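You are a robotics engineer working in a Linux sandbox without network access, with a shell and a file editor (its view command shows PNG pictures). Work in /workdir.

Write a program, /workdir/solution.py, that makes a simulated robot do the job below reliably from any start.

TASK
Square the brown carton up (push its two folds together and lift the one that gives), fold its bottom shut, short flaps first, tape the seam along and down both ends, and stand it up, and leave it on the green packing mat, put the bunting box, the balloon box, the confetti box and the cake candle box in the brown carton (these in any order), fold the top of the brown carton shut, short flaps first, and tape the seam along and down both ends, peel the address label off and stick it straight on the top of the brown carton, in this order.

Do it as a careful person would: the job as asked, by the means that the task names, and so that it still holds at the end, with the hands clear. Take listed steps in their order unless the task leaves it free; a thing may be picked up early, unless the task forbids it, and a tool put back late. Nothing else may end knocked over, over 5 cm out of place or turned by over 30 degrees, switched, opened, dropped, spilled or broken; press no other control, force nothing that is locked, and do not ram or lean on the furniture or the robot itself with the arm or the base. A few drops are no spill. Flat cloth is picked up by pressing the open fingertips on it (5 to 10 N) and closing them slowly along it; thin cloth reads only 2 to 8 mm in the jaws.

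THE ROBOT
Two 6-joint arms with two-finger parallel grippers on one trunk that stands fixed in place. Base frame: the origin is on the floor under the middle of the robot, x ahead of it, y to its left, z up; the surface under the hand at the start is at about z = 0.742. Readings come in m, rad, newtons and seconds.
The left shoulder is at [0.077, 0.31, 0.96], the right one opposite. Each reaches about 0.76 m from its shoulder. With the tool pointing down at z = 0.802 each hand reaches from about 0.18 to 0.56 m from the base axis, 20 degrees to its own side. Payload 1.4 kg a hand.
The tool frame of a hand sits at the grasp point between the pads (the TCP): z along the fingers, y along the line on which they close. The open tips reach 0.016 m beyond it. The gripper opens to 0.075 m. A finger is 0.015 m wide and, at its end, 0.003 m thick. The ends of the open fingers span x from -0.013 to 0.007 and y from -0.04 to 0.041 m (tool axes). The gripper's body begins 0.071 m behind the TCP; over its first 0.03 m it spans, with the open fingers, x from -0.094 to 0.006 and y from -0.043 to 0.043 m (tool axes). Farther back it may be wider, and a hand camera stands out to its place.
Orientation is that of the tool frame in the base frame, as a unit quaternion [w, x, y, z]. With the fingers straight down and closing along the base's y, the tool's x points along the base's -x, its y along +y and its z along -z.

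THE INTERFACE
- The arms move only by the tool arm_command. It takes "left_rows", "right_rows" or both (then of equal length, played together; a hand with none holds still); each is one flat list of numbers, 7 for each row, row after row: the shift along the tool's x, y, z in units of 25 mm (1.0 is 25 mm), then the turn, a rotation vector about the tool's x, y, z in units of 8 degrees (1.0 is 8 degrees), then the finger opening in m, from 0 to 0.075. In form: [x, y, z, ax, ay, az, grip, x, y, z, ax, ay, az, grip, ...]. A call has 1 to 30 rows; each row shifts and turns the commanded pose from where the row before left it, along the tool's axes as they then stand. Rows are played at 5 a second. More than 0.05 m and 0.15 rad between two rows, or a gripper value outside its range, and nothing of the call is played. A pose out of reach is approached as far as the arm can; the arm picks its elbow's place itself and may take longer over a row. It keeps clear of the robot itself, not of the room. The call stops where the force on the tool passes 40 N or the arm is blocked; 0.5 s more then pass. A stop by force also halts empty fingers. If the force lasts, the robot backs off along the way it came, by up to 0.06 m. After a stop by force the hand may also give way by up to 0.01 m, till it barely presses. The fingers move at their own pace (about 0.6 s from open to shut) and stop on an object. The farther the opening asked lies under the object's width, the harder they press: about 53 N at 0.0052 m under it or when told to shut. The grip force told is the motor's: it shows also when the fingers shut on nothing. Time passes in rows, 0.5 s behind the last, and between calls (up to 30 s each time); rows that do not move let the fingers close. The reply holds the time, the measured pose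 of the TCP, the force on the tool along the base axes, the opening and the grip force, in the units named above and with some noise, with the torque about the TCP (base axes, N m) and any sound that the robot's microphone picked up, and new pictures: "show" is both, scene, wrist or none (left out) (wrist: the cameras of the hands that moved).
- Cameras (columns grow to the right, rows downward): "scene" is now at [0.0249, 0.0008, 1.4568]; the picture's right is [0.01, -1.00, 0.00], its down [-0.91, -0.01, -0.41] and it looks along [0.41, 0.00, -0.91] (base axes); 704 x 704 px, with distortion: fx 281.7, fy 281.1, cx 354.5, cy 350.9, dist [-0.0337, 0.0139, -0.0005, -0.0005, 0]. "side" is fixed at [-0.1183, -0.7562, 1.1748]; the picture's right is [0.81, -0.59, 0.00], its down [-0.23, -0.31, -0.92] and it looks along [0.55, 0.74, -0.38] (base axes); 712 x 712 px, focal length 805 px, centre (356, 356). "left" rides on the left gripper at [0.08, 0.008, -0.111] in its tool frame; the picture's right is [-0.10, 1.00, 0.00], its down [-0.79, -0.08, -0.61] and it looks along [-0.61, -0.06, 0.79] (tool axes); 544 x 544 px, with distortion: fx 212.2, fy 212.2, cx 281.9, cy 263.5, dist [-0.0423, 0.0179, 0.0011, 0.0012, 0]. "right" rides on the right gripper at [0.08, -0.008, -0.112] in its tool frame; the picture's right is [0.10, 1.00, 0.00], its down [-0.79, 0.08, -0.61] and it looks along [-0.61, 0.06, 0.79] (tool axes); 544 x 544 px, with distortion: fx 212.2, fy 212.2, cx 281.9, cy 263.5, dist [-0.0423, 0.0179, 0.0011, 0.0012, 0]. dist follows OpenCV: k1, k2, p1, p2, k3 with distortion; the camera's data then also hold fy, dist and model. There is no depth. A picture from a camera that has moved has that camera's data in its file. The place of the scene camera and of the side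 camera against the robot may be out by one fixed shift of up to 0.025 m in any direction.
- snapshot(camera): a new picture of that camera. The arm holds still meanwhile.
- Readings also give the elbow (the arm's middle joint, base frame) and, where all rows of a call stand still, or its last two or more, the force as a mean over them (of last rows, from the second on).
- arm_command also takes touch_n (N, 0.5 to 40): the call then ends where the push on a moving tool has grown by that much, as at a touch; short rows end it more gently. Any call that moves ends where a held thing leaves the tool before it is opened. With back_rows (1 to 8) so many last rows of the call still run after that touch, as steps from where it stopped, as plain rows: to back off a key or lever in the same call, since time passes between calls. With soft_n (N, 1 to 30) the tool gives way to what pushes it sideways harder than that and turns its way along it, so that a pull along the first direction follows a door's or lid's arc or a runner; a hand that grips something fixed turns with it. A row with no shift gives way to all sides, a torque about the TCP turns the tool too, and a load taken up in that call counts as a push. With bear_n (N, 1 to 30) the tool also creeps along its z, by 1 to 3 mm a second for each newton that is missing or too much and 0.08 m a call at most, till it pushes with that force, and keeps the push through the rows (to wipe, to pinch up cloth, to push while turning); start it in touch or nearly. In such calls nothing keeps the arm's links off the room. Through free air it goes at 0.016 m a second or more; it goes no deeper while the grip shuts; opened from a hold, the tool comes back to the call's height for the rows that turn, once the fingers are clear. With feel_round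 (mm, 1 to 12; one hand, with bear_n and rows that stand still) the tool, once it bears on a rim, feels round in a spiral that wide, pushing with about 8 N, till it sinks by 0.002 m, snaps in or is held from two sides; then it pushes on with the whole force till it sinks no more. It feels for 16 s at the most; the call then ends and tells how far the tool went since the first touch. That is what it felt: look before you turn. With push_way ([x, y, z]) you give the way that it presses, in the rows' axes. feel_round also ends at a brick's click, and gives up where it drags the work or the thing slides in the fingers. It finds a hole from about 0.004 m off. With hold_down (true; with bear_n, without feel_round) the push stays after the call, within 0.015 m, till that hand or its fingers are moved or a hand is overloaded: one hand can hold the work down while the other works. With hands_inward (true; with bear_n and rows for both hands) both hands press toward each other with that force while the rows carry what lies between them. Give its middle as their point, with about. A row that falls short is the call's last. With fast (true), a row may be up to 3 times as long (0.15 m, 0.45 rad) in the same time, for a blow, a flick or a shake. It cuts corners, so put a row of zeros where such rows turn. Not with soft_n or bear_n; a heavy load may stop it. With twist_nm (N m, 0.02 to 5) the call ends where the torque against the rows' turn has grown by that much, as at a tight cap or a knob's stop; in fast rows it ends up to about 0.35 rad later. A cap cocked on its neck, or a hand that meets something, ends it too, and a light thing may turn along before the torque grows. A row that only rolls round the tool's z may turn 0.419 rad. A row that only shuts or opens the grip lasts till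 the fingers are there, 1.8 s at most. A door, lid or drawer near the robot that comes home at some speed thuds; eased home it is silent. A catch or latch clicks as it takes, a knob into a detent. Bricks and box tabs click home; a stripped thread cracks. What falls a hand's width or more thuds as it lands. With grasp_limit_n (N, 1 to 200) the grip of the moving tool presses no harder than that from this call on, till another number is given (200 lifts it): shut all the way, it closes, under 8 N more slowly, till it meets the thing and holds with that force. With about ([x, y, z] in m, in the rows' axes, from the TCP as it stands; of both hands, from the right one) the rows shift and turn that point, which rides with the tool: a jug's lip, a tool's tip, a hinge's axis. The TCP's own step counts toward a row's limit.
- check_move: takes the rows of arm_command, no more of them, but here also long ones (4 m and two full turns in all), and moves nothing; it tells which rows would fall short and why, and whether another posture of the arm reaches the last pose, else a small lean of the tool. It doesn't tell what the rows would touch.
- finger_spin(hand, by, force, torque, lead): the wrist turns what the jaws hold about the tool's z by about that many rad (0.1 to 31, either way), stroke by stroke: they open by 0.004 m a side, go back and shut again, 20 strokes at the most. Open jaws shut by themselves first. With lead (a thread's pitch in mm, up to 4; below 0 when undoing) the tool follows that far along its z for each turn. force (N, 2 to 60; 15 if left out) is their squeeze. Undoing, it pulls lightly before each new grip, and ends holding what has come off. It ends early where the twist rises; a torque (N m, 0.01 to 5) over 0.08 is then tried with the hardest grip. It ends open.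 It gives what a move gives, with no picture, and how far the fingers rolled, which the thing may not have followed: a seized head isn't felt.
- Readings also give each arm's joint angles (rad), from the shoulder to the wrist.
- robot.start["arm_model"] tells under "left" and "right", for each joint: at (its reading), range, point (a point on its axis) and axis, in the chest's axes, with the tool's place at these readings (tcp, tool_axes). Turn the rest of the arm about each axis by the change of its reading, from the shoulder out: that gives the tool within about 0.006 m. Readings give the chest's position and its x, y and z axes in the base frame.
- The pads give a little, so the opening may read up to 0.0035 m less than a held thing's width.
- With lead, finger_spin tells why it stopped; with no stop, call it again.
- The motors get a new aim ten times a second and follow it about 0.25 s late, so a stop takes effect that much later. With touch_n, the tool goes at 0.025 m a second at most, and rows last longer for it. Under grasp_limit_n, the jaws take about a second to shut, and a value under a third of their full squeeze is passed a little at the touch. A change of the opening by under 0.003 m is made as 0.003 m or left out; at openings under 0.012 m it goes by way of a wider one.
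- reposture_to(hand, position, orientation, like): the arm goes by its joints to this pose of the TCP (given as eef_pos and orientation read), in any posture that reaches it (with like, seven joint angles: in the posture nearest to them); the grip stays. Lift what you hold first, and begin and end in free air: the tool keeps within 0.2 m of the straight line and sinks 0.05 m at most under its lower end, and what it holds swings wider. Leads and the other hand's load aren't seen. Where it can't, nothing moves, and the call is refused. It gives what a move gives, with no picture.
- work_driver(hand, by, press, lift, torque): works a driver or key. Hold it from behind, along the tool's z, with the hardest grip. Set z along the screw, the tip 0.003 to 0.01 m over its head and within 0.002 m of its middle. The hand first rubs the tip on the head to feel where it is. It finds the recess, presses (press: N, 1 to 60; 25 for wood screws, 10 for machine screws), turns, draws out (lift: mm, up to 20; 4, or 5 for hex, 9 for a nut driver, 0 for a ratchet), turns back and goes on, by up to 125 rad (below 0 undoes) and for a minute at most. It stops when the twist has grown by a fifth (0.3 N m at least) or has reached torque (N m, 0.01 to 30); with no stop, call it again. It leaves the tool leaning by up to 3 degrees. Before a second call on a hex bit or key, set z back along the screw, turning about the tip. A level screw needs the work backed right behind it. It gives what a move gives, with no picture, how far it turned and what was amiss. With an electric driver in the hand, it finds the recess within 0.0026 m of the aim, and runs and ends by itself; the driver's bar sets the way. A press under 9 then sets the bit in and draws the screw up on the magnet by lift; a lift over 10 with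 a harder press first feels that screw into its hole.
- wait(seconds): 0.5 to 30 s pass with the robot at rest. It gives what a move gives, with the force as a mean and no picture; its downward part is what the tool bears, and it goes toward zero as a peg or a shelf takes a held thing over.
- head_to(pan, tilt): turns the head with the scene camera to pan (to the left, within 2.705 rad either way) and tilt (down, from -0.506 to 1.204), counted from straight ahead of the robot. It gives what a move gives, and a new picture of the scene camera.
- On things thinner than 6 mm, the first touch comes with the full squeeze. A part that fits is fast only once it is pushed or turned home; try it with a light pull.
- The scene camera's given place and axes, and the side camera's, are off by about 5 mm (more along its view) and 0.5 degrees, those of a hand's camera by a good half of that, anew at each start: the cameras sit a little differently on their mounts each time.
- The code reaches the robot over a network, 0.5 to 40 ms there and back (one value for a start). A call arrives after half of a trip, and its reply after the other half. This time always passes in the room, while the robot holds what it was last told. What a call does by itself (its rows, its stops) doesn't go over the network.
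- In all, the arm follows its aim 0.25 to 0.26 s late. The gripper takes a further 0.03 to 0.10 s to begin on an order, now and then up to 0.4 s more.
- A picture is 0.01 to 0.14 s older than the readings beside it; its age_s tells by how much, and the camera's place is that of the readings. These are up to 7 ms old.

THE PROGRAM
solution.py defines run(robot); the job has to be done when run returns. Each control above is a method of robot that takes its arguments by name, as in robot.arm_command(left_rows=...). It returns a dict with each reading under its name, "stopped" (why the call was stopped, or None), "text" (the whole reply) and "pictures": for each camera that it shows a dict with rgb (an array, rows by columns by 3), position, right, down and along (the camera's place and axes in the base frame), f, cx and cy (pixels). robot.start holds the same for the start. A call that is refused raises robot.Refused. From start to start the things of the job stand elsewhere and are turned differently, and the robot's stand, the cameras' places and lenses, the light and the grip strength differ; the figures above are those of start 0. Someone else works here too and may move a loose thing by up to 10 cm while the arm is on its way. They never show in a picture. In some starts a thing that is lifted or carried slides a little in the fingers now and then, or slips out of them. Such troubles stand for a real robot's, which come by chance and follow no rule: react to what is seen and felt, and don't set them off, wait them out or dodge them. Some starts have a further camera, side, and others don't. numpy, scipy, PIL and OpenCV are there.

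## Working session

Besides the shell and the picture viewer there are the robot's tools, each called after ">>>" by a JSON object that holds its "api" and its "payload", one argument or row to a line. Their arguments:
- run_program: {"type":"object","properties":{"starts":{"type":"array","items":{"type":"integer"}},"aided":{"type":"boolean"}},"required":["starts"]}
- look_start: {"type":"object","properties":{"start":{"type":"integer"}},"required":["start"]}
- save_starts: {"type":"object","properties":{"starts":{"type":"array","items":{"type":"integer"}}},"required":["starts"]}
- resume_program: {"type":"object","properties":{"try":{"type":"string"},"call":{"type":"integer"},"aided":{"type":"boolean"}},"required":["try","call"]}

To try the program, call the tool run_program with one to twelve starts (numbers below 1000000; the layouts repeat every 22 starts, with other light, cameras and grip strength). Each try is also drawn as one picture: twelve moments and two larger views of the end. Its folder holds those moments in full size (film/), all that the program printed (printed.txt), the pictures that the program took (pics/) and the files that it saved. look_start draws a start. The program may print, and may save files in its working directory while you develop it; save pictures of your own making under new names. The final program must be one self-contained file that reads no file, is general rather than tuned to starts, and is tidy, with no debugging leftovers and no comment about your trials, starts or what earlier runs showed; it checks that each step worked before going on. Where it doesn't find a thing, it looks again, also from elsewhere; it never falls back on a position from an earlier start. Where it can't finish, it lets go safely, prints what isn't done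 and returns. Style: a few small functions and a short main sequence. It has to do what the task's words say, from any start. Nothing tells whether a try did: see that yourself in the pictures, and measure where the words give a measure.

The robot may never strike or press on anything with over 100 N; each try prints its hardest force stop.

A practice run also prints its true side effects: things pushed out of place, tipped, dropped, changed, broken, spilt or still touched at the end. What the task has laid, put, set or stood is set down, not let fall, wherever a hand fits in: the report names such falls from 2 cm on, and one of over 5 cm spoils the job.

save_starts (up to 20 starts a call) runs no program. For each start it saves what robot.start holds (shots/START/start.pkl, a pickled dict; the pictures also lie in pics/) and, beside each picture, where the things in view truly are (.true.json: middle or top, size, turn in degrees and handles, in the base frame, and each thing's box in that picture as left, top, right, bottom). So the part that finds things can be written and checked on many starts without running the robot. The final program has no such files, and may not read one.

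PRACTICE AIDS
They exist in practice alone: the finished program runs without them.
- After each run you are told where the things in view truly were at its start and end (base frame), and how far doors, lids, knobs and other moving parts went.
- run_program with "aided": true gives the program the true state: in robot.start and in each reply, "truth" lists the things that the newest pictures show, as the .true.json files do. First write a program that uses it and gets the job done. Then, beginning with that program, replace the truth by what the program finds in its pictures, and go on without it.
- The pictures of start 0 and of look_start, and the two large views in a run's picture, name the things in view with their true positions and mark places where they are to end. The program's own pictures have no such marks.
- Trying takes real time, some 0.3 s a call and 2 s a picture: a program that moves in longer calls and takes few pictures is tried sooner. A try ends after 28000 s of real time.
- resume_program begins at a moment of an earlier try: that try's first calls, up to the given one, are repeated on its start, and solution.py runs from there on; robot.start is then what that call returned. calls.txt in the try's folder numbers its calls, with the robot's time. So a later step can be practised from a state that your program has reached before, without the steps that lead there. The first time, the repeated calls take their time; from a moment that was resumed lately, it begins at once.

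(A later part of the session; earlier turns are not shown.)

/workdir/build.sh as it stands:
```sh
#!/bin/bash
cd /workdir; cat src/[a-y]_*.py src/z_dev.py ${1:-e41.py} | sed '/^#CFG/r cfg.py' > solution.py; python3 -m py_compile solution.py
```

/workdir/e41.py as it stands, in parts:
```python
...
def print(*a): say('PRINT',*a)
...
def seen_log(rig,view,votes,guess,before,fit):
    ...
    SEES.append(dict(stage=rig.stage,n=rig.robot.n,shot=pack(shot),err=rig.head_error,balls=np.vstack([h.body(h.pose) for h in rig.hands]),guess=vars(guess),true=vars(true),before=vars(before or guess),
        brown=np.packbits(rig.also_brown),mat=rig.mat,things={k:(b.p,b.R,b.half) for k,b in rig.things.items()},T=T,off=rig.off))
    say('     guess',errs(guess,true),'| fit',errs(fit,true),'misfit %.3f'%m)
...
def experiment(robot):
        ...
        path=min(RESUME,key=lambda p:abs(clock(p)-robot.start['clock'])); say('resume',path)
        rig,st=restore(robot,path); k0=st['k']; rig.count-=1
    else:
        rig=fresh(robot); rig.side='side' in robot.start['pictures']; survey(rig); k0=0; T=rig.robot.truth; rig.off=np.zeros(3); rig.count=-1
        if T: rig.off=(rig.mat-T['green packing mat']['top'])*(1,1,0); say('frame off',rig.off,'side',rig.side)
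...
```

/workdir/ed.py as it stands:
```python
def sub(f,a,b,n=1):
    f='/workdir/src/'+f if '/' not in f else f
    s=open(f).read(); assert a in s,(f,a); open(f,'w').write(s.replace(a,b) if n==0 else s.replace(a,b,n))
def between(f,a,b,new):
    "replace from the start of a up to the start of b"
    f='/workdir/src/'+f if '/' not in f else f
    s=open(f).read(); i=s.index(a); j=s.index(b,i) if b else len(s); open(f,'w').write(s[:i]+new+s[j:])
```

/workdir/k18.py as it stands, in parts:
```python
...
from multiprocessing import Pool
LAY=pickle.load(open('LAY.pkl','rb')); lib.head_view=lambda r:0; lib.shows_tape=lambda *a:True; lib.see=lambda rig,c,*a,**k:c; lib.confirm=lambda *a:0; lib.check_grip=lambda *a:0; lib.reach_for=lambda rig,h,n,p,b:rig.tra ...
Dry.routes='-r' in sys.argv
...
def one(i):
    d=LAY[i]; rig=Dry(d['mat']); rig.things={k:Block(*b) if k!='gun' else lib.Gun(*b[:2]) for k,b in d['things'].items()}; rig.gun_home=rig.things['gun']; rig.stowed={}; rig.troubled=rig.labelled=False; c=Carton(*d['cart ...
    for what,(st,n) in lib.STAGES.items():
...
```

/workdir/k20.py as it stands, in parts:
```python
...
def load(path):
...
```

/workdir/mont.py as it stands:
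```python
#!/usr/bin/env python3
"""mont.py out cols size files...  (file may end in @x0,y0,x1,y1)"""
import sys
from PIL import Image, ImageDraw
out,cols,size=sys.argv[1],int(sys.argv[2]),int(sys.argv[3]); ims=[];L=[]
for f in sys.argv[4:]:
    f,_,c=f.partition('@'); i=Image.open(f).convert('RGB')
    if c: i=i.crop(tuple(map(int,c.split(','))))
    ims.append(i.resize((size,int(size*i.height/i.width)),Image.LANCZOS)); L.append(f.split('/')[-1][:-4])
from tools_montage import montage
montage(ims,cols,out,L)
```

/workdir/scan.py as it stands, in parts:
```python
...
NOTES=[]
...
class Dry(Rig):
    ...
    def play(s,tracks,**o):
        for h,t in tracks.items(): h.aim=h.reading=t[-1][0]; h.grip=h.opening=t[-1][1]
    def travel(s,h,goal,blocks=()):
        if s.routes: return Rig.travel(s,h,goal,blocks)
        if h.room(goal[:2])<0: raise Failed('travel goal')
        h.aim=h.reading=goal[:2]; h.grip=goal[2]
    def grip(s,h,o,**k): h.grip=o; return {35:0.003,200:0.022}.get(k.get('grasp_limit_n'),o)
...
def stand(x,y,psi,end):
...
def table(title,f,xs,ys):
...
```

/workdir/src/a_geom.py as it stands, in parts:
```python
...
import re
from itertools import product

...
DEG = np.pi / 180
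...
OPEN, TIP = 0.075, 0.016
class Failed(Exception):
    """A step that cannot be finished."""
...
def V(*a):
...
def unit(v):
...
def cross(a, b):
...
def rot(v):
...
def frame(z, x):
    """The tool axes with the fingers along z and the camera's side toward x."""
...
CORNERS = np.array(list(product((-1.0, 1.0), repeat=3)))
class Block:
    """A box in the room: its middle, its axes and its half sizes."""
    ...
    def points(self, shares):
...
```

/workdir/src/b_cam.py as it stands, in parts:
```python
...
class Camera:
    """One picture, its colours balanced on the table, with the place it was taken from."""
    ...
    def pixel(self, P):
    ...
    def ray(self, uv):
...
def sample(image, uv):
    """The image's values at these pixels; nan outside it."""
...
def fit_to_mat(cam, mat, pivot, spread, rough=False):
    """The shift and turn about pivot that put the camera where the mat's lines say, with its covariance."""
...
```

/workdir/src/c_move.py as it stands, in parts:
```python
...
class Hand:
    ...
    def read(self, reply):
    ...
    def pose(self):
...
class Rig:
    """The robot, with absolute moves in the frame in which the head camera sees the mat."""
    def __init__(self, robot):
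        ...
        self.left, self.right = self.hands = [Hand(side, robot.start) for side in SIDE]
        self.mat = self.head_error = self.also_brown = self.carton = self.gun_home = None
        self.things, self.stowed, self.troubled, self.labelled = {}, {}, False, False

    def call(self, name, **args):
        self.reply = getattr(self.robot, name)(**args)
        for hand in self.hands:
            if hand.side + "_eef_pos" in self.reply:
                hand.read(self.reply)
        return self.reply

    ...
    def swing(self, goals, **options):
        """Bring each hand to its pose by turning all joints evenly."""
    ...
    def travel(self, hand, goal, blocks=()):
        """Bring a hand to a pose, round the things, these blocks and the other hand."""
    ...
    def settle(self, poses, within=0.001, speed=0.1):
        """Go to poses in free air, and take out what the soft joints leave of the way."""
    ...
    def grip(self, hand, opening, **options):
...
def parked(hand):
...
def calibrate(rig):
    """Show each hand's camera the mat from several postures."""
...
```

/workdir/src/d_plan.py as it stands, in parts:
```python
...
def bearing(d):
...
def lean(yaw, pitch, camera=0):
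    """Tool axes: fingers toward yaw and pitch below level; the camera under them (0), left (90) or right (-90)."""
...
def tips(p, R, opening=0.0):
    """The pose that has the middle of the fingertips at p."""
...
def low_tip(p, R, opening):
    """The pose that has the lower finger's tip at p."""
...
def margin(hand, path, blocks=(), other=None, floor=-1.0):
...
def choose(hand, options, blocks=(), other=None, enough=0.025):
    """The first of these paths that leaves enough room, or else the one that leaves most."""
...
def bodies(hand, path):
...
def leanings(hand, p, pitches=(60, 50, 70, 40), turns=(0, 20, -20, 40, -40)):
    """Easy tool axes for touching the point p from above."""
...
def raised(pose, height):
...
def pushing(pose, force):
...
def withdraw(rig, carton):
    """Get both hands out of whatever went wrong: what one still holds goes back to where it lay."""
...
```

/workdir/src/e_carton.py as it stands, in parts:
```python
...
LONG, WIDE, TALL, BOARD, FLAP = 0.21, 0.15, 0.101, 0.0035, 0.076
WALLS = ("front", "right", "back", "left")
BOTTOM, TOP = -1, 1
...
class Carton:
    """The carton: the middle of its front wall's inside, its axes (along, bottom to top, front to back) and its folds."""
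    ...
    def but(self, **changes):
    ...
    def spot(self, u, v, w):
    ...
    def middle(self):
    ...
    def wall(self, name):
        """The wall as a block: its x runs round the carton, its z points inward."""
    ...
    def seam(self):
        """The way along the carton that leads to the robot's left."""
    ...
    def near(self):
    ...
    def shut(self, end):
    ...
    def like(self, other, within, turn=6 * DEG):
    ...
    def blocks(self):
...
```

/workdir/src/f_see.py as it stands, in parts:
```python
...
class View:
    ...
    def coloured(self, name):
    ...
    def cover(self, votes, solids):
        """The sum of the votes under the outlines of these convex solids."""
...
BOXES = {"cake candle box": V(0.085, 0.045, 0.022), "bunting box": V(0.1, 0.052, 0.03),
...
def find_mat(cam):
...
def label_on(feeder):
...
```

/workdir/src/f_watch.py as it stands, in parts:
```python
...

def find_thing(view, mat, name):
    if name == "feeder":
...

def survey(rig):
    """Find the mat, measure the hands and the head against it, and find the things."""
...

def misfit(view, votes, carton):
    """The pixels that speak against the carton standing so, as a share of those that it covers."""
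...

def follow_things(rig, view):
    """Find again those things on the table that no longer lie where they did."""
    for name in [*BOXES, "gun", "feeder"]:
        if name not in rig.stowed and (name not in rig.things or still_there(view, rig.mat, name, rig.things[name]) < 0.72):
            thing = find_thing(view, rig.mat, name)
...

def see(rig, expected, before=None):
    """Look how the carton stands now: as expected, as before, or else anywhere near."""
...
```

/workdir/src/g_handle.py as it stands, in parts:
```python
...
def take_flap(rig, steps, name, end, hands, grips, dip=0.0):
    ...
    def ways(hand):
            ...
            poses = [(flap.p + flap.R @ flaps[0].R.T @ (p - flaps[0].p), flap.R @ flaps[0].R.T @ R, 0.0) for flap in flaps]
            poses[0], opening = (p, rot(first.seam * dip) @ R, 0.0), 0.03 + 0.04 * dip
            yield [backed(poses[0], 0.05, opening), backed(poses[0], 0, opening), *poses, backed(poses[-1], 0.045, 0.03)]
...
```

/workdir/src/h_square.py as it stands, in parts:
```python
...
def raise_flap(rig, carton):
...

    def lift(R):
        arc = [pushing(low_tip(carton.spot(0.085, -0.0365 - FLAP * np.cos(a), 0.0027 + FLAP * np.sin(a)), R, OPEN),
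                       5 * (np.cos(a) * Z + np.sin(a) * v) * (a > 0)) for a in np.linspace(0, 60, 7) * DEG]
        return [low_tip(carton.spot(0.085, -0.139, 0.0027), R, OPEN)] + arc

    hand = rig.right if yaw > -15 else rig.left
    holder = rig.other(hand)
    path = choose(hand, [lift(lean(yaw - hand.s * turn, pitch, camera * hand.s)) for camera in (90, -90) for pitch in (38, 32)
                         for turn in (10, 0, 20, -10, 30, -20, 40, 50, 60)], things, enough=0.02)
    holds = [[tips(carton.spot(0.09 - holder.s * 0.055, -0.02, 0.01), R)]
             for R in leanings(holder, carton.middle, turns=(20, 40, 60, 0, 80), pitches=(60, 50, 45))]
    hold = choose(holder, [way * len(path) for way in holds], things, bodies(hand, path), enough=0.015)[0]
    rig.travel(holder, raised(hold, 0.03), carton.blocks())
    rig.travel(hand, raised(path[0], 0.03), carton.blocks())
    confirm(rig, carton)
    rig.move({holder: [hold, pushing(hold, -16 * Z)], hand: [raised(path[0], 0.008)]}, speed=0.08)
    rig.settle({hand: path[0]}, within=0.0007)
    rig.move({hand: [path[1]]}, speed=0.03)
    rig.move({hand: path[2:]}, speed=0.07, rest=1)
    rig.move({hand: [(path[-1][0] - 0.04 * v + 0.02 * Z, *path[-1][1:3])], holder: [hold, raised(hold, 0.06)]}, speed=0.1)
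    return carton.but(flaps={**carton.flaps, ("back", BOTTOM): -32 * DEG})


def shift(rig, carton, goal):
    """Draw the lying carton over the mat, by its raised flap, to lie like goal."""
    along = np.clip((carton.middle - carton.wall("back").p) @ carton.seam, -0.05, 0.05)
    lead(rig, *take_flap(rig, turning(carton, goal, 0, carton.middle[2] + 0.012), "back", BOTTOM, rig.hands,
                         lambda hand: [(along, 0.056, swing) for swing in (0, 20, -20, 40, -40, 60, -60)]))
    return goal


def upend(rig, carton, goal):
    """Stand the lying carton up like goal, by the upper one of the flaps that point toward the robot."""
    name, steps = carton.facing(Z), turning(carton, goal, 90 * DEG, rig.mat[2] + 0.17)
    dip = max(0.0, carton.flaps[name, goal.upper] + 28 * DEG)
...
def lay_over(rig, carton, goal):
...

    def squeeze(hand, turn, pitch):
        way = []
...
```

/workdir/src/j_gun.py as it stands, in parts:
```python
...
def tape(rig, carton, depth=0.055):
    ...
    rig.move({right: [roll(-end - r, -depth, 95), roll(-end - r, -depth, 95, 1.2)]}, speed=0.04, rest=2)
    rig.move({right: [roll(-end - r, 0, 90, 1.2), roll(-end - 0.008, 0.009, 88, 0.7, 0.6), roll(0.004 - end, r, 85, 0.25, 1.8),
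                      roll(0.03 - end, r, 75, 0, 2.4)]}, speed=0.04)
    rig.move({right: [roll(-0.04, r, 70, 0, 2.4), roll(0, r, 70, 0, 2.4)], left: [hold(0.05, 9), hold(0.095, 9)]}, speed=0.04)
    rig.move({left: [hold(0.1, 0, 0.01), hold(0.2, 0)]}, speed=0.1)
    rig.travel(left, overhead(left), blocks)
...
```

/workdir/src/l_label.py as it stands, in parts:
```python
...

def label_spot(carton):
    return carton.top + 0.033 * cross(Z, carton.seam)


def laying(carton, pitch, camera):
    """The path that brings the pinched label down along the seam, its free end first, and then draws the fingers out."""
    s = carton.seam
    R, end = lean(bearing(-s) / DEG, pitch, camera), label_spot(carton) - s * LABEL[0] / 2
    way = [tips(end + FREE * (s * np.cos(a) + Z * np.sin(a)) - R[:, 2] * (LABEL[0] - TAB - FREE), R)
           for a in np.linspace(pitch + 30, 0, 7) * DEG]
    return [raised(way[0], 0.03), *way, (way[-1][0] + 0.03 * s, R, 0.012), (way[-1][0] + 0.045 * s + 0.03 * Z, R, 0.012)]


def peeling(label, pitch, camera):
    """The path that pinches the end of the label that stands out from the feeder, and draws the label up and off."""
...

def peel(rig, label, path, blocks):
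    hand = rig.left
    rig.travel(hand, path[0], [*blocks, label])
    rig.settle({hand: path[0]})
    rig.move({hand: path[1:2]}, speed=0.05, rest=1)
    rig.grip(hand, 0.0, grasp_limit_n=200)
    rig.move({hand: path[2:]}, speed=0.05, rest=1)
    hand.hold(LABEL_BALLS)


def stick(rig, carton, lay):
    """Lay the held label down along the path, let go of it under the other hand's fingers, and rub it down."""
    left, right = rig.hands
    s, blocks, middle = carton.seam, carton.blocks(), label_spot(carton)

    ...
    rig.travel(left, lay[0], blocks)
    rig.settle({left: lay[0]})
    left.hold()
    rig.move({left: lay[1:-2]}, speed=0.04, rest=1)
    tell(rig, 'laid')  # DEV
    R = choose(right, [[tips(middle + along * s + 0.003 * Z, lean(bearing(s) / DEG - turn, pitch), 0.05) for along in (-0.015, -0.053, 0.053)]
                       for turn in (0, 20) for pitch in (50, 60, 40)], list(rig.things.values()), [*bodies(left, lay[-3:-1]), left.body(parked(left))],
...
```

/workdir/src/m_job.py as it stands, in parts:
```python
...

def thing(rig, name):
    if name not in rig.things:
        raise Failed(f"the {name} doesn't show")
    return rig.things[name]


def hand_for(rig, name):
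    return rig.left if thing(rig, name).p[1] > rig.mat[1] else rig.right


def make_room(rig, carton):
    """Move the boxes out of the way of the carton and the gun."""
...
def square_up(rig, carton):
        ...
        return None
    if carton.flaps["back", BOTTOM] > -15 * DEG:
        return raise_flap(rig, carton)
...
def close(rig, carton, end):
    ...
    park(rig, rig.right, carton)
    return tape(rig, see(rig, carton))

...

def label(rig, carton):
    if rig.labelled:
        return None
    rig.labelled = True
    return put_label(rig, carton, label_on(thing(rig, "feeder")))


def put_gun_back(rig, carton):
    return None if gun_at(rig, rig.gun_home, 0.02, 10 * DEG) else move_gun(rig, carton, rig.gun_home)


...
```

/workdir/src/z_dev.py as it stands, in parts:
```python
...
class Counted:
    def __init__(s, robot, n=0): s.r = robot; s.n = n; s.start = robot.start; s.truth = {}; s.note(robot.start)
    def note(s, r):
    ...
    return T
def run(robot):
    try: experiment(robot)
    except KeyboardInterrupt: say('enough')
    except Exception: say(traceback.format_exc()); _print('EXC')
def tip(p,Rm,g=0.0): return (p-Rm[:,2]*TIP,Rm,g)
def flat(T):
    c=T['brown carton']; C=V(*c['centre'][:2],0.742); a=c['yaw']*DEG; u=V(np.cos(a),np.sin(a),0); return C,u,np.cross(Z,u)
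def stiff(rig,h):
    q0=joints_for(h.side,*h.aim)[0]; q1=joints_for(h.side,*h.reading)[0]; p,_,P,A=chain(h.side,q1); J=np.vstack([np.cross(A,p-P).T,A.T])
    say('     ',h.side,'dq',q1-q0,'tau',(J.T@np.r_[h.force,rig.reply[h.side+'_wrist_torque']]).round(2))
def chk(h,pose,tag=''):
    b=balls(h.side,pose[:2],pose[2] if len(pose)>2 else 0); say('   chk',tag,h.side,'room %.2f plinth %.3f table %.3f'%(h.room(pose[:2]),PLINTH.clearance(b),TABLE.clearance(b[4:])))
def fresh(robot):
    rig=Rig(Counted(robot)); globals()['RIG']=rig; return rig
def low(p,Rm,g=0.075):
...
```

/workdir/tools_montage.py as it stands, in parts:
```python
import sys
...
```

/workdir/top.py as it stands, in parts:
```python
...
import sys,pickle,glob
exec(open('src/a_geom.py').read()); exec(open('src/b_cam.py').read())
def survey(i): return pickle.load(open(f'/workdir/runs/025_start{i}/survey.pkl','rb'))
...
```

```bash
cd /workdir && python3 - <<'E'
from ed import *
# tape corner
between('j_gun.py',"    rig.move({right: [roll(-end - r, 0, 90, 1.2), ","    rig.move({left: [hold(0.1, 0, 0.01)","""    rig.move({right: [roll(-end - r, 0, 90, 1.2), roll(-end - 0.008, 0.01, 88, 0.6), roll(0.008 - end, r + 0.001, 85)]}, speed=0.04, rest=1)
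    if (right.pose[0] + right.pose[1] @ ((ROLLER - grip[0]) @ grip[1]) - top) @ s < -end - 0.002:
        raise Failed("the roller didn't get over the edge")
    rig.move({right: [roll(0.008 - end, r, 84, 0, 1.8), roll(0.03 - end, r, 75, 0, 2.4)]}, speed=0.04)
    rig.move({right: [roll(-0.04, r, 70, 0, 2.4), roll(0, r, 70, 0, 2.4)], left: [hold(0.05, 9), hold(0.095, 9)]}, speed=0.04)
""")
# lay_over
between('h_square.py',"    def squeeze(hand, turn, pitch):","    return goal\n","""    def squeeze(hand, share, turn, pitch):
        way = []
        for step in steps:
            inward = -hand.s * step.seam
            p = step.middle + step.R @ spot - inward * (LONG / 2 + BOARD + 0.002)
            z = lean(bearing(inward) / DEG + np.clip(hand.s * turn + share * (90 - bearing(step.seam) / DEG), -45, 45), pitch)[:, 2]
            way.append(pushing(tips(p, frame(z, hand.s * unit(cross(z, inward)) - 0.5 * inward)), 13 * inward + 0.5 * Z))
        return [(way[0][0] - 0.03 * unit(way[0][3]), *way[0][1:3]), *way, (way[-1][0] - 0.03 * unit(way[-1][3]), *way[-1][1:3])]

    def along(first, last, **options):
        rig.move({hand: path[first:last] for hand, path in paths.items()}, speed=0.05, **options)
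        if max(hand.force @ unit(path[last - 1][3]) for hand, path in paths.items()) > -5:
            raise Failed("the carton isn't between the hands")

    paths = {hand: choose(hand, [squeeze(hand, *way) for way in product((0, 0.5, 1), (22, 28, 16), (25, 32))], things) for hand in rig.hands}
    for hand in rig.hands:
        rig.travel(hand, paths[hand][0], carton.blocks())
    rig.settle({hand: path[0] for hand, path in paths.items()}, within=0.002)
    confirm(rig, carton)
    rig.move({hand: [path[1][:3]] for hand, path in paths.items()}, speed=0.05)
    along(1, 2, rest=1)
    tell(rig, 'squeezed')  # DEV
    along(2, 3, rest=3)
    tell(rig, 'hanging')  # DEV
    along(3, len(steps) + 1, rest=1)
    tell(rig, 'down')  # DEV
    rig.move({hand: [path[-2][:3], path[-1]] for hand, path in paths.items()}, speed=0.05)
    return goal
XXX""")
s=open('src/h_square.py').read(); open('src/h_square.py','w').write(s[:s.index('XXX')])
# raise_flap
between('h_square.py',"    def lift(R):","def shift(","""    def lift(R):
        arc = [pushing(low_tip(carton.spot(0.085, -0.0365 - FLAP * np.cos(a), 0.003 + FLAP * np.sin(a)), R, OPEN),
                       5 * (np.cos(a) * Z + np.sin(a) * v) * (a > 0)) for a in np.linspace(0, 60, 7) * DEG]
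        return [low_tip(carton.spot(0.085, along, 0.003), R, OPEN) for along in (-0.137, -0.12)] + arc

    def plan(hand, holder):
        path = choose(hand, [lift(lean(yaw - hand.s * turn, pitch, camera * hand.s)) for camera in (90, -90) for pitch in (38, 32)
                             for turn in (10, 0, 20, -10, 30, -20, 40, 50, 60)], things, enough=0.02)
        holds = [[tips(carton.spot(0.09 - holder.s * 0.055, -0.02, 0.01), R)]
                 for R in leanings(holder, carton.middle, turns=(20, 40, 60, 0, 80), pitches=(60, 50, 45))]
        return hand, path, holder, choose(holder, [way * len(path) for way in holds], things, bodies(hand, path), enough=0.015)[0]

    hands = rig.hands[::-1] if yaw > -15 else rig.hands
    try:
        hand, path, holder, hold = plan(*hands)
    except Failed:
        hand, path, holder, hold = plan(*hands[::-1])
    rig.travel(holder, raised(hold, 0.03), carton.blocks())
    rig.travel(hand, raised(path[0], 0.03), carton.blocks())
    confirm(rig, carton)
    rig.move({holder: [hold, pushing(hold, -16 * Z)], hand: [raised(path[0], 0.008)]}, speed=0.08)
    for height in (0, 0.0016, -0.0016, 0.0032):
        rig.settle({hand: raised(path[0], height)}, within=0.0007)
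        rig.move({hand: [raised(path[1], height)]}, speed=0.03, rest=1)
        if hand.force @ v > -7:
            break
    else:
        raise Failed("the fingertip finds no gap under the flap")
    rig.move({hand: [raised(pose, height) for pose in path[2:]]}, speed=0.07, rest=1)
    rig.move({hand: [(path[-1][0] - 0.04 * v + 0.02 * Z, *path[-1][1:3])], holder: [hold, raised(hold, 0.06)]}, speed=0.1)
    return carton.but(flaps={**carton.flaps, ("back", BOTTOM): -32 * DEG})


""")
sub('m_job.py','if carton.flaps["back", BOTTOM] > -15 * DEG:','if carton.flaps["back", BOTTOM] > (-26 if rig.troubled and carton.skew < 20 * DEG else -15) * DEG:')
sub('c_move.py',"""        self.reply = getattr(self.robot, name)(**args)
""","""        try:
            self.reply = getattr(self.robot, name)(**args)
        except self.robot.Refused as refusal:
            raise Failed(f"the robot refused a call ({refusal})") from refusal
""")
sub('z_dev.py',"s.r = robot; s.n = n;","s.r = robot; s.Refused = getattr(robot,'Refused',ValueError); s.n = n;")
E
cat lib.py | head -20; cat dry.py | head -70; ls runs | grep -n "06[3-9]"; ls runs/06[4-9]*/pics | tail -20
```

```text
import glob
exec(''.join(open(f).read() for f in sorted(glob.glob('/workdir/src/[a-y]_*.py'))))
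np.set_printoptions(precision=3, suppress=True, linewidth=170)
def say(*a): pass
class H(Hand):
    def __init__(s,side): s.side,s.s,s.grip=side,SIDE[side],0.0; s.hold(); s.error=ERROR_MEAN*0; s.trim=np.zeros(3); s.astray=False
#!/usr/bin/env python3
"""Runs solution.py against a kinematic stand-in with still pictures, to catch typos."""
import os,sys,pickle,glob,numpy as np
from scipy.spatial.transform import Rotation
os.makedirs('/tmp/dry',exist_ok=True); os.chdir('/tmp/dry'); N=sys.argv[1] if len(sys.argv)>1 else '7'
G={}; exec(compile(open('/workdir/solution.py').read(),'solution.py','exec'),G)
class Mock:
    class Refused(Exception): pass
    def __init__(s):
        s.start=pickle.load(open('/workdir/shots/%s/start.pkl'%N,'rb')); s.P={}; s.g={}
        d=pickle.load(open(glob.glob(f'/workdir/runs/0[26][59]_start{N}/survey.pkl')[0],'rb')); s.pics={**s.start['pictures'],'scene':d['shots'][0]}; s.T=list(d['truth'].values()) if '-a' in sys.argv else []
        if s.T: s.start['truth']=s.T
        for h in ('left','right'):
            w,x,y,z=s.start[h+'_orientation']; s.P[h]=np.array(s.start[h+'_eef_pos']),Rotation.from_quat([x,y,z,w]).as_matrix(); s.g[h]=0.075
    def reply(s):
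        r=dict(s.start); r['stopped']=None; r['text']=''; r['truth']=s.T; r['pictures']=s.pics
        for h,(p,R) in s.P.items():
            x,y,z,w=Rotation.from_matrix(R).as_quat()
            r[h+'_eef_pos']=list(p); r[h+'_orientation']=[w,x,y,z]; r[h+'_opening']=s.g[h]
        return r
    def arm_command(s,**k):
        for h,(p,R) in s.P.items():
            for r in np.reshape(k.get(h+'_rows',[]),(-1,7)):
                assert np.linalg.norm(r[:3])*0.025<0.0501 and np.linalg.norm(r[3:6])*8*np.pi/180<0.1501 and 0<=r[6]<=0.075,r
                p=p+R@r[:3]*0.025; R=R@G['rot'](r[3:6]*8*np.pi/180); s.g[h]=r[6]
            s.P[h]=(p,R)
        return s.reply()
    def check_move(s,**k): return dict(text="")
    def __getattr__(s,n): return lambda **k: s.reply()
if 'STAGES' in G and isinstance(G['STAGES'],dict):
    for k,(f,n) in G['STAGES'].items(): G['STAGES'][k]=(f,2)
G['run'](Mock())
if os.path.exists('log.txt') and 'LOG' in G: print('\n'.join(l[:200] for l in open('log.txt').read().split('\n') if not l.startswith('    ') or 'Error' in l or 'guess' in l)[-1800:])
71:063_start7
72:064_start7
73:065_start7
74:066_start7
75:067_start7
76:068_start7
77:069_start11
78:069_start12
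79:069_start13
80:069_start14
81:069_start15
82:069_start16
83:069_start17
84:069_start18
85:069_start19
86:069_start20
87:069_start21
000_side.json
000_side.png
002_scene.json
002_scene.png
003_scene.json
003_scene.png

runs/069_start21/pics:
000_left.json
000_left.png
000_right.json
000_right.png
000_scene.json
000_scene.png
000_side.json
000_side.png
002_scene.json
002_scene.png
003_scene.json
003_scene.png
```

```bash
cd /workdir && for r in 066 067 068; do echo $r; ls runs/${r}_start7/pics/*scene.png | tail -3; tail -4 runs/${r}_start7/log.txt | cut -c1-200; done; ls runs/068_start7
```

```text
066
runs/066_start7/pics/489_scene.png
[439] pull L [0.534 0.349 0.903] [ 0.  0. -1.] R [ 0.203 -0.5    0.988] [-0.  0.  0.] address label [0.58, 0.342, 0.866] y-99.0 t57 bB=90 bT=90 fB=90 fT=90 lT=90 label feeder [0.588, 0.341, 0.777] y-9
[442] pull L [0.534 0.35  0.963] [ 0.  0. -1.] R [ 0.203 -0.5    0.988] [1. 0. 0.] address label [0.58, 0.342, 0.925] y-99.0 t61 bT=90 fB=90 fT=90 lT=90 label feeder [0.588, 0.341, 0.777] y-98.0 t0 lw
0.0
== checkpoint peeled call 442
067
  File "solution.py", line 404, in move
    raise Failed(f"a move of the {hand.side} hand is out of reach")
<run_path>.Failed: a move of the left hand is out of reach

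068
runs/068_start7/pics/490_scene.png
runs/068_start7/pics/513_scene.png
runs/068_start7/pics/526_scene.png
   choose right 0.051 [ 0. -0. -1.] [-0.087  0.996 -0.   ] 
   gun grip 0.0218
[455] end L [0.204 0.5   0.99 ] [-0.  0.  0.] R [ 0.2   -0.498  0.988] [ 0. -0.  0.] 
== checkpoint done call 455
calls.txt
cp_done.pkl
data.pkl
film
film.png
log.txt
pics
printed.txt
solution.pyls: cannot access 'runs/067_start7/pics/*scene.png': No such file or directory
```

```bash
cd /workdir && P=runs/068_start7/pics; ./mont.py v/a.png 3 440 $P/490_scene.png@130,200,480,460 $P/513_scene.png@130,200,480,460 $P/526_scene.png@130,200,480,460; grep -n "label" runs/068_start7/log.txt | cut -c1-260 | tail -5
```

```text
3:[432] laid L [0.422 0.011 0.865] [0. 1. 2.] R [ 0.203 -0.5    0.988] [-0. -1. -0.] C [0.538, -0.013, 0.794] y-76.0 t90 address label [0.434, -0.045, 0.847] y-165.0 t0 bB=90 bT=90 fB=90 fT=90 lT=90 lwall=87 rT=90 rwall=87
5:[437] away L [0.411 0.054 0.893] [ 2. -0. -1.] R [ 0.444 -0.077  0.862] [ 1. -8. 17.] C [0.538, -0.013, 0.794] y-76.0 t90 address label [0.433, -0.045, 0.847] y-165.0 t0 bB=90 bT=90 fB=90 fT=90 lT=90 lwall=87 rT=90 rwall=87
6:[442] end L [0.204 0.5   0.99 ] [ 0.  0. -0.] R [ 0.202 -0.5    0.988] [1. 0. 1.] C [0.535, -0.015, 0.794] y-75.0 t90 address label [0.43, -0.044, 0.847] y-164.0 t0
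```

View /workdir/v/a.png

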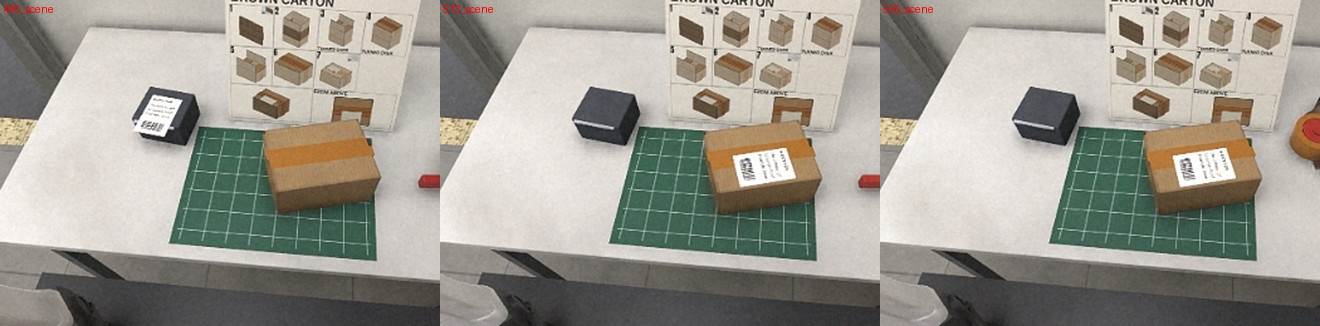

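```bash
cd /workdir && ls shots/7/pics shots/3/pics | head -20; ./mont.py v/a.png 2 600 runs/076_start7/pics/354_side.png@60,190,340,450 shots/1/pics/000_scene.png@260,190,460,350
```

```text
shots/3/pics:
000_left.json
000_left.png
000_left.true.json
000_right.json
000_right.png
000_right.true.json
000_scene.json
000_scene.png
000_scene.true.json
000_side.json
000_side.png
000_side.true.json

shots/7/pics:
000_left.json
000_left.png
000_left.true.json
000_right.json
000_right.png
```

View /workdir/v/a.png

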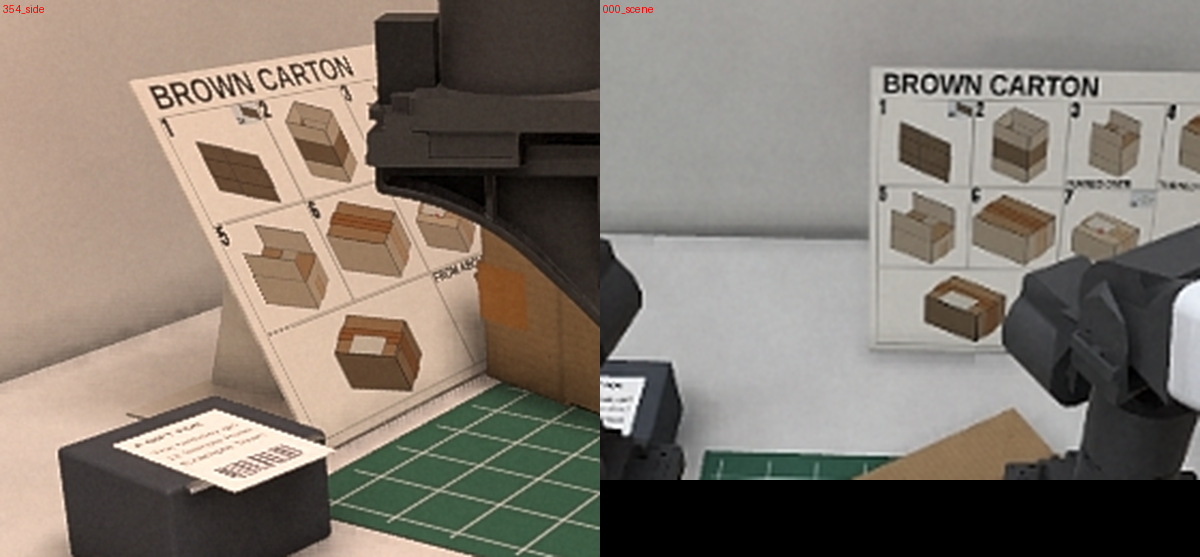

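```bash
cd /workdir && python3 - <<'E'
from ed import *
sub('c_move.py',"""        self.mat = self.head_error = self.also_brown = self.carton = self.gun_home = None
        self.things, self.stowed, self.troubled, self.labelled = {}, {}, False, False""","""        self.mat = self.head_error = self.drawings = self.carton = self.gun_home = None
        self.things, self.stowed, self.troubled = {}, {}, False""")
between('f_watch.py',"def find_thing(","def find_thing(","""def other_views(rig):
    \"\"\"Turn the head to one way after the other, and place each of its pictures by the mat.\"\"\"
    for pan, tilt in ((0, 1.15), (0, 0.95), (0.3, 1.1), (-0.3, 1.1), (0, 1.1)):
        cam = Camera(rig.call("head_to", pan=pan, tilt=tilt)["pictures"]["scene"])
        if rig.mat is None:
            rig.mat = find_mat(cam)
            if rig.mat is None:
                continue
            calibrate(rig)
        fit = fit_to_mat(cam, rig.mat, cam.p, np.r_[[0.02] * 3, [0.012] * 3], rough=True)
        if fit is not None and rig.drawings is None:
            rig.head_error = fit[0]
        if rig.head_error is not None:
            yield head_view(rig)


""")
between('f_watch.py',"def survey(rig):","def misfit(","""def on_board(cam, mask, board):
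    rays = cam.ray(np.argwhere(mask)[:, ::-1] * 1.0) if mask.any() else np.zeros((0, 3))
    return cam.p + rays * (((board.points(-X) - cam.p) @ board.R[:, 0]) / (rays @ board.R[:, 0]))[:, None]


def survey(rig):
    \"\"\"Find the mat, measure the hands and the head against it, and find the things.\"\"\"
    rig.swing({hand: parked(hand) for hand in rig.hands})
    for view in other_views(rig):
        found = {name: find_thing(view, rig.mat, name) for name in [*BOXES, "gun", "feeder"] if name not in rig.things}
        rig.things.update({name: thing for name, thing in found.items() if thing}, board=find_board(view, rig.mat))
        rig.carton = find_flat_carton(view, rig.mat)
        if rig.carton and all(found.values()):
            drawn = view.coloured("carton") & ~outline(view.cam, rig.carton, 3) & table_zone(view.cam, rig.mat, (0.16, -0.42), (1.2, 0.5))
            rig.drawings, rig.gun_home = on_board(view.cam, drawn, rig.things["board"]), rig.things["gun"]
            return
    raise Failed("not all things were found")


def carton_votes(rig, view):
    \"\"\"For each pixel, 1 where it shows the carton, -1 where it doesn't, and 0 where it can't tell.\"\"\"
    unknown = (view.dark | np.any([view.coloured(name) for name in BOXES], 0)).astype(np.uint8)
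    if rig.carton.shut(TOP):
        cv2.fillConvexPoly(unknown, cv2.convexHull(view.cam.pixel(label_spot(rig.carton).points(CORNERS * 1.2)).astype(np.int32)), 1)
    other = np.zeros_like(unknown)
    columns, rows = view.cam.pixel(rig.drawings).round().astype(int).clip(0, V(*other.shape[::-1]).astype(int) - 1).T
    other[rows, columns] = 1
    if "gun" in rig.things:
        roll = view.cam.pixel(rig.things["gun"].p + GUN_PARTS[2] * 1.1 @ rig.things["gun"].R.T)
        cv2.fillConvexPoly(other, cv2.convexHull(roll.astype(np.int32)), 1)
    return view.votes(view.coloured("carton"), unknown > 0) * (cv2.dilate(other, np.ones((3, 3))) == 0)


""")
between('f_watch.py',"def follow_things(","def follow_things(","""def label_spot(carton):
    \"\"\"The label as it is to lie: on the near half of the top, along the seam.\"\"\"
    return Block(carton.top + 0.033 * cross(Z, carton.seam), rot(bearing(carton.seam) * Z), V(*LABEL / 2, 0.0002))


def shows_label(view, label):
    \"\"\"Whether it is mostly white there, but for the end that may stand out over an edge.\"\"\"
    uv = view.cam.pixel(label.points(np.array(list(product(np.linspace(-0.3, 0.8, 12), np.linspace(-0.8, 0.8, 9), [0])))))
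    white = (sample(view.strength, uv) < 0.17) & (sample(view.light, uv) > 0.65)
    say('   label share %.2f' % white.mean())  # DEV
    return white.mean() > 0.6


""")
between('f_watch.py',"def see(rig",None,"""def best_fit(view, votes, expected, before):
    \"\"\"The carton that the picture shows: as expected, as before, or else anywhere near.\"\"\"
    guesses = [expected] + [before] * (not (before.like(expected, 0.01) and abs(before.skew - expected.skew) < 0.2))
    fits = [fit_carton(view, votes, expected)]
    if misfit(view, votes, fits[0][0]) > 0.04 or not fits[0][0].like(expected, 0.03, 8 * DEG):
        guesses += [*tipped(guesses[-1])] * int(expected.skew > 60 * DEG and len(guesses) == 1)
        fits += [fit_carton(view, votes, guess, far) for guess in guesses for far in (False, True)]
    return max(fits, key=lambda fit: fit[1])[0]


def see(rig, expected, before):
    \"\"\"Look how the carton stands now, with other turns of the head where it doesn't show plainly.\"\"\"
    for view in joined([head_view(rig)], other_views(rig)):
        follow_things(rig, view)
        votes = carton_votes(rig, view)
        rig.carton = best_fit(view, votes, expected, before)
        seen_log(rig, view, votes, expected, before, rig.carton)  # DEV
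        if misfit(view, votes, rig.carton) < 0.06:
            return rig.carton
        expected, before = rig.carton, expected
    raise Failed("the carton doesn't show as it should")
""")
sub('a_geom.py',"from itertools import product","from itertools import chain as joined, product")
sub('f_watch.py',"""        if name not in rig.stowed and (name not in rig.things or still_there(view, rig.mat, name, rig.things[name]) < 0.72):""",
"""        if name in rig.things and view.cover((~view.bare).astype(np.float32), [rig.things[name].points(CORNERS)]) > 60:
            continue
        if name not in rig.stowed and (name not in rig.things or still_there(view, rig.mat, name, rig.things[name]) < 0.72):""")
sub('f_watch.py','''"""Find again those things on the table that no longer lie where they did."""''','''"""Find again those things on the table that no longer lie where they did, unless an arm hides them."""''')
# label
sub('l_label.py','''def label_spot(carton):
    return carton.top + 0.033 * cross(Z, carton.seam)


''','')
sub('l_label.py',"label_spot(carton) - s","label_spot(carton).p - s")
sub('l_label.py',"carton.blocks(), label_spot(carton)","carton.blocks(), label_spot(carton).p")
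between('l_label.py',"def peel(","def stick(","""def peel(rig, label, path, blocks):
    hand = rig.left
    rig.travel(hand, path[0], [*blocks, label])
    rig.settle({hand: path[0]})
    rig.move({hand: path[1:2]}, speed=0.05, rest=1)
    rig.grip(hand, 0.0, grasp_limit_n=200)
    rig.move({hand: path[2:]}, speed=0.05, rest=1)
    tell(rig, 'peeled')  # DEV
    hand.hold(LABEL_BALLS)


""")
sub('l_label.py',"""    rig.settle({left: lay[0]})
    left.hold()
""","""    rig.settle({left: lay[0]})
    left.hold()
    if shows_label(head_view(rig), label_on(rig.things["feeder"])):
        raise Failed("the label is still on its feeder")
""")
between('m_job.py',"def label(rig","def put_gun_back(","""def label(rig, carton):
    view, waiting = head_view(rig), label_on(thing(rig, "feeder"))
    if shows_label(view, label_spot(carton)):
        return None
    if not shows_label(view, waiting):
        raise Failed("the label doesn't show")
    return put_label(rig, carton, waiting)


""")
sub('m_job.py',"return tape(rig, see(rig, carton))","return tape(rig, see(rig, carton, carton))")
between('m_job.py',"def thing(rig","def hand_for(","""def thing(rig, name):
    views = other_views(rig)
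    while name not in rig.things:
        view = next(views, None)
        if view is None:
            raise Failed(f"the {name} doesn't show")
        follow_things(rig, view)
    return rig.things[name]


""")
open('src/m_job.py','a').write('''

def run(robot):
    rig, undone = Rig(robot), list(STAGES)
    try:
        survey(rig)
        while undone:
            work(rig, *STAGES[undone[0]])
            del undone[0]
    except Failed as trouble:
        print(f"Stopped, because {trouble}. Not done: {'; '.join(undone)}.")
        if rig.carton:
            withdraw(rig, rig.carton)
''')
sub('/workdir/e41.py',"brown=np.packbits(rig.also_brown)","drawings=rig.drawings")
sub('/workdir/e41.py',"rig,st=restore(robot,path);","""rig,st=restore(robot,path)
        if 'also_brown' in vars(rig): rig.drawings=on_board(head_view(rig).cam,cv2.erode(vars(rig).pop('also_brown').astype(np.uint8),np.ones((3,3)))>0,rig.things['board'])
       """)
sub('/workdir/k18.py',"lib.shows_tape=lambda *a:True;","lib.shows_tape=lambda *a:True; lib.shows_label=lambda v,l:(l.p[2]>0.83)==lib.LAB[0]; lib.LAB=[0]; _pe=lib.peel; lib.peel=lambda *a:(_pe(*a),lib.LAB.__setitem__(0,1));")
sub('/workdir/k18.py',"    d=LAY[i];","    lib.LAB[0]=0; d=LAY[i];")
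sub('/workdir/scan.py',"h.grip=h.opening=t[-1][1]\n","h.grip=h.opening=t[-1][1]\n    def move(s,paths,**o):\n        Rig.move(s,paths,**o)\n        for h,p in paths.items(): h.force=-p[-1][3][:3] if len(p[-1])>3 else 0*Z; h.reading=p[-1][:2]\n")
E
grep -n "def chain\|chain(" src/*.py | wc -l; ./build.sh && python3 k18.py 6 7 18 2>&1 | tail
```

```text
8
6 [ 0.485 -0.05 ] 1s 3; FAIL squaring the carton up: there is no room for the left hand ['raise_flap', 'plan', 'choose'] [(-0.993, 'l:reach@8 -0.993')]
7 [0.435 0.05 ] 4s 2; 5; 6; 2; 5; 5; 1; 1
18 [0.435 0.   ] 4s 1; 6; 6; 2; 5; 5; 1; 1
```

```bash
cd /workdir && cat > k23.py <<'E'
from scan import *
import pickle
LAY=pickle.load(open('LAY.pkl','rb')); d=LAY[6]; carton=Carton(*d['carton']); rig=Dry(d['mat']); u,v,_=carton.R.T; yaw=bearing(v)/DEG
def lift(R,a0):
    arc = [pushing(low_tip(carton.spot(a0, -0.0365 - FLAP * np.cos(a), 0.003 + FLAP * np.sin(a)), R, OPEN),5 * (np.cos(a) * Z + np.sin(a) * v) * (a > 0)) for a in np.linspace(0, 60, 7) * DEG]
    return [low_tip(carton.spot(a0, along, 0.003), R, OPEN) for along in (-0.137, -0.12)] + arc
for h in rig.hands:
    out=[]
    for cam,pitch,turn,a0 in product((90,-90),(45,38,32,26),range(-60,71,10),(0.06,0.085,0.15,0.22)):
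        p=lift(lean(yaw-h.s*turn,pitch,cam*h.s),a0); out.append((margin(h,p,floor=-0.01),cam,pitch,turn,a0))
    out.sort(reverse=True); print(h.side,[(round(o[0]*1000),*o[1:]) for o in out[:12]]); print('  0.085:',[(round(o[0]*1000),*o[1:]) for o in out if o[4]==0.085][:8])
E
python3 k23.py
```

```text
left [(24, 90, 38, 70, 0.22), (19, 90, 45, 70, 0.22), (19, 90, 45, 70, 0.15), (19, 90, 45, 60, 0.15), (18, 90, 45, 50, 0.15), (16, -90, 45, 70, 0.22), (16, 90, 45, 0, 0.06), (16, -90, 45, 50, 0.22), (15, 90, 38, 70, 0.15), (15, 90, 45, 40, 0.15), (15, -90, 45, 60, 0.22), (14, 90, 45, 30, 0.15)]
  0.085: [(14, 90, 45, 10, 0.085), (11, 90, 45, 20, 0.085), (11, 90, 45, 50, 0.085), (10, 90, 45, 70, 0.085), (10, 90, 45, 30, 0.085), (9, 90, 45, 60, 0.085), (9, 90, 45, 40, 0.085), (6, 90, 38, 70, 0.085)]
right [(28, 90, 45, -20, 0.15), (26, -90, 45, 70, 0.22), (24, 90, 45, -30, 0.22), (24, -90, 45, 20, 0.22), (23, -90, 38, 70, 0.22), (21, 90, 45, -20, 0.085), (21, 90, 45, -40, 0.22), (20, -90, 32, 70, 0.22), (20, 90, 45, -10, 0.15), (20, 90, 45, -30, 0.15), (19, -90, 45, 60, 0.22), (18, 90, 45, -20, 0.06)]
  0.085: [(21, 90, 45, -20, 0.085), (15, 90, 45, -10, 0.085), (12, 90, 45, 0, 0.085), (11, 90, 45, -30, 0.085), (10, 90, 45, 10, 0.085), (9, 90, 45, 20, 0.085), (8, -90, 45, 70, 0.085), (5, -90, 45, 20, 0.085)]
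```

```bash
cd /workdir && python3 - <<'E'
from ed import *
sub('h_square.py',"for camera in (90, -90) for pitch in (38, 32)\n                             for turn in (10, 0, 20, -10, 30, -20, 40, 50, 60)], things, enough=0.02)","for camera in (90, -90) for pitch in (38, 32, 45)\n                             for turn in (10, 0, 20, -10, 30, -20, 40, 50, 60, 70)], things, enough=0.02)")
E
cat > k24.py <<'E'
from scan import *
lib.confirm=lambda *a:0
def f(x,y,psi):
    rig=Dry((0.485,0,0.742)); c=stand(x,y,psi,BOTTOM)
    for w in WALLS: c.flaps[w,BOTTOM]=90*DEG
    lib.stand_up(rig,c) if 'rig' else 0
for psi in (55,75,105,125): table('lay_over %d'%psi,lambda x,y:f(x,y,psi),(0.41,0.465,0.52),(-0.12,-0.05,0.03))
E
python3 k24.py; python3 k18.py 6; echo "RESUME=['/workdir/runs/072_start18/cp_21.pkl','/workdir/runs/072_start7/cp_18.pkl','/workdir/runs/072_start10/cp_04.pkl']; STEPS=1; CHUNK=2" > cfg.py; ./build.sh; ./dry.py 7 -a | tail -12
```

```text
## lay_over 55  y= (-0.12, -0.05, 0.03)
0.410   10                  10                  10               
0.465   10                  10                  10               
0.520   10                  10                  10               
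## lay_over 75  y= (-0.12, -0.05, 0.03)
0.410   10                  10                  10               
0.465   10                  10                  10               
0.520   10                  10                  10               
## lay_over 105  y= (-0.12, -0.05, 0.03)
0.410   10                  10                  10               
0.465   10                  10                  10               
0.520   10                  10                  10               
## lay_over 125  y= (-0.12, -0.05, 0.03)
0.410   10                  10                  10               
0.465   10                  10                  10               
0.520   10                  10                  10               
6 [ 0.485 -0.05 ] 1s 3; FAIL squaring the carton up: neither hand has room ['shift', 'take_flap', 'choose_hand', 'choose_hand'] []
frame off [ 0.004 -0.003  0.   ] side True
== cp 00 call 27
> set_aside cake candle box
   wrist cake candle box 0.94 [1. 1. 0.]
PRINT the cake candle box isn't in the fingers: looking again
!! trouble the cake candle box isn't in the fingers ['make_room', 'g', 'set_aside', 'take_box', 'check_grip']
[37] C [0.454, 0.11, 0.744] y-88.0 t0 lwall=2
     guess d [3 0 0] yaw -0.0 skew 0.0 flaps [0] | fit d [-2  0  0] yaw 0.2 skew 0.0 flaps [-6] misfit 0.002
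== cp 01 call 37
enough
```

```bash
cd /workdir && cat > k25.py <<'E'
from scan import *
import pickle
lib.confirm=lambda *a:0; lib.choose_hand=_ch if '_ch' in dir() else __import__('scan')._ch
LAY=pickle.load(open('LAY.pkl','rb')); d=LAY[6]
for ang in (-22,-27,-32,-40,-50):
    c=Carton(*d['carton']); c.flaps['back',BOTTOM]=ang*DEG; rig=Dry(d['mat']); rig.troubled=False; NOTES.clear()
    try: lib.square_up(rig,c); print(ang,'ok',NOTES)
    except Failed as e: print(ang,e,NOTES)
E
python3 k25.py
```

```text
-22 neither hand has room [(-1.042, 'l:plinth/ball29@0 -0.042'), (-1.034, 'r:plinth/ball32@0 -0.034')]
-27 neither hand has room [(-1.031, 'l:plinth/ball29@0 -0.031'), (-1.023, 'r:plinth/ball32@0 -0.023')]
-32 neither hand has room [(-1.012, 'l:J6@0 -1.012'), (-0.013, 'r:table/ball17@1 -0.013')]
-40 ok []
-50 ok []
```

```bash
cd /workdir && python3 - <<'E'
from ed import *
between('h_square.py',"def shift(","def upend(",'''def shift(rig, carton, goal):
    """Draw the lying carton over the mat, by its raised flap, to lie like goal."""
    along, flap = np.clip((carton.middle - carton.wall("back").p) @ carton.seam, -0.05, 0.05), ("back", BOTTOM)
    bent = {**carton.flaps, flap: min(carton.flaps[flap], -42 * DEG)}
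    steps = turning(carton.but(flaps=bent), goal.but(flaps=bent), 0, carton.middle[2] + 0.012)
    lead(rig, *take_flap(rig, [carton, *steps[1:]], *flap, rig.hands, lambda hand: [(along, 0.056, swing) for swing in (0, 20, -20, 40, -40, 60, -60)],
                         carton.flaps[flap] - bent[flap]))
    return goal


''')
sub('g_handle.py',"rot(first.seam * dip) @ R","rot(cross(inward, out) * dip) @ R")
E
python3 k25.py; ./build.sh; (time python3 k18.py) 2>&1 | cut -c1-200
```

```text
-22 ok []
-27 ok []
-32 ok []
-40 ok []
-50 ok []
0 [ 0.435 -0.05 ] 4s 2; 5; 6; 2; 5; 5; 1; 1
1 [0.485 0.   ] 4s 3; 5; 6; 2; 5; 5; 1; 1
2 [0.485 0.   ] 4s 2; 5; 6; 2; 5; 5; 1; 1
3 [0.435 0.1  ] 4s 2; 5; 6; 2; 5; 5; 1; 1
4 [0.585 0.1  ] 4s 4; 5; 6; 2; 5; 5; 1; 1
5 [0.435 0.   ] 4s 2; 5; 6; 2; 5; 5; 1; 1
6 [ 0.485 -0.05 ] 4s 3; 5; 6; 2; 5; 5; 1; 1
7 [0.435 0.05 ] 4s 2; 5; 6; 2; 5; 5; 1; 1
8 [0.535 0.05 ] 4s 3; 5; 6; 2; 5; 5; 1; 1
9 [ 0.535 -0.05 ] 4s 2; 5; 6; 2; 5; 5; 1; 1
10 [ 0.535 -0.05 ] 4s 3; 5; 6; 2; 5; 5; 1; 1
11 [0.535 0.05 ] 4s 1; 5; 6; 2; 5; 5; 1; 1
12 [0.485 0.1  ] 4s 2; 5; 6; 2; 5; 5; 1; 1
13 [0.485 0.1  ] 4s 3; 5; 6; 2; 5; 5; 1; 1
14 [0.485 0.05 ] 3s 2; 5; 6; 2; 5; 5; 1; 1
15 [0.485 0.05 ] 4s 4; 5; 6; 2; 5; 5; 1; 1
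16 [ 0.485 -0.1  ] 3s 3; 5; 6; 2; 5; 5; 1; 1
17 [0.485 0.1  ] 4s 3; 5; 6; 2; 5; 5; 1; 1
18 [0.435 0.   ] 3s 1; 6; 6; 2; 5; 5; 1; 1
19 [ 0.435 -0.05 ] 4s 2; 5; 6; 2; 5; 5; 1; 1
20 [0.485 0.   ] 3s 1; 5; 6; 2; 5; 5; 1; 1
21 [0.485 0.05 ] 4s 1; 5; 6; 2; 5; 5; 1; 1

real	0m40.806s
user	1m19.710s
sys	0m0.139s
```

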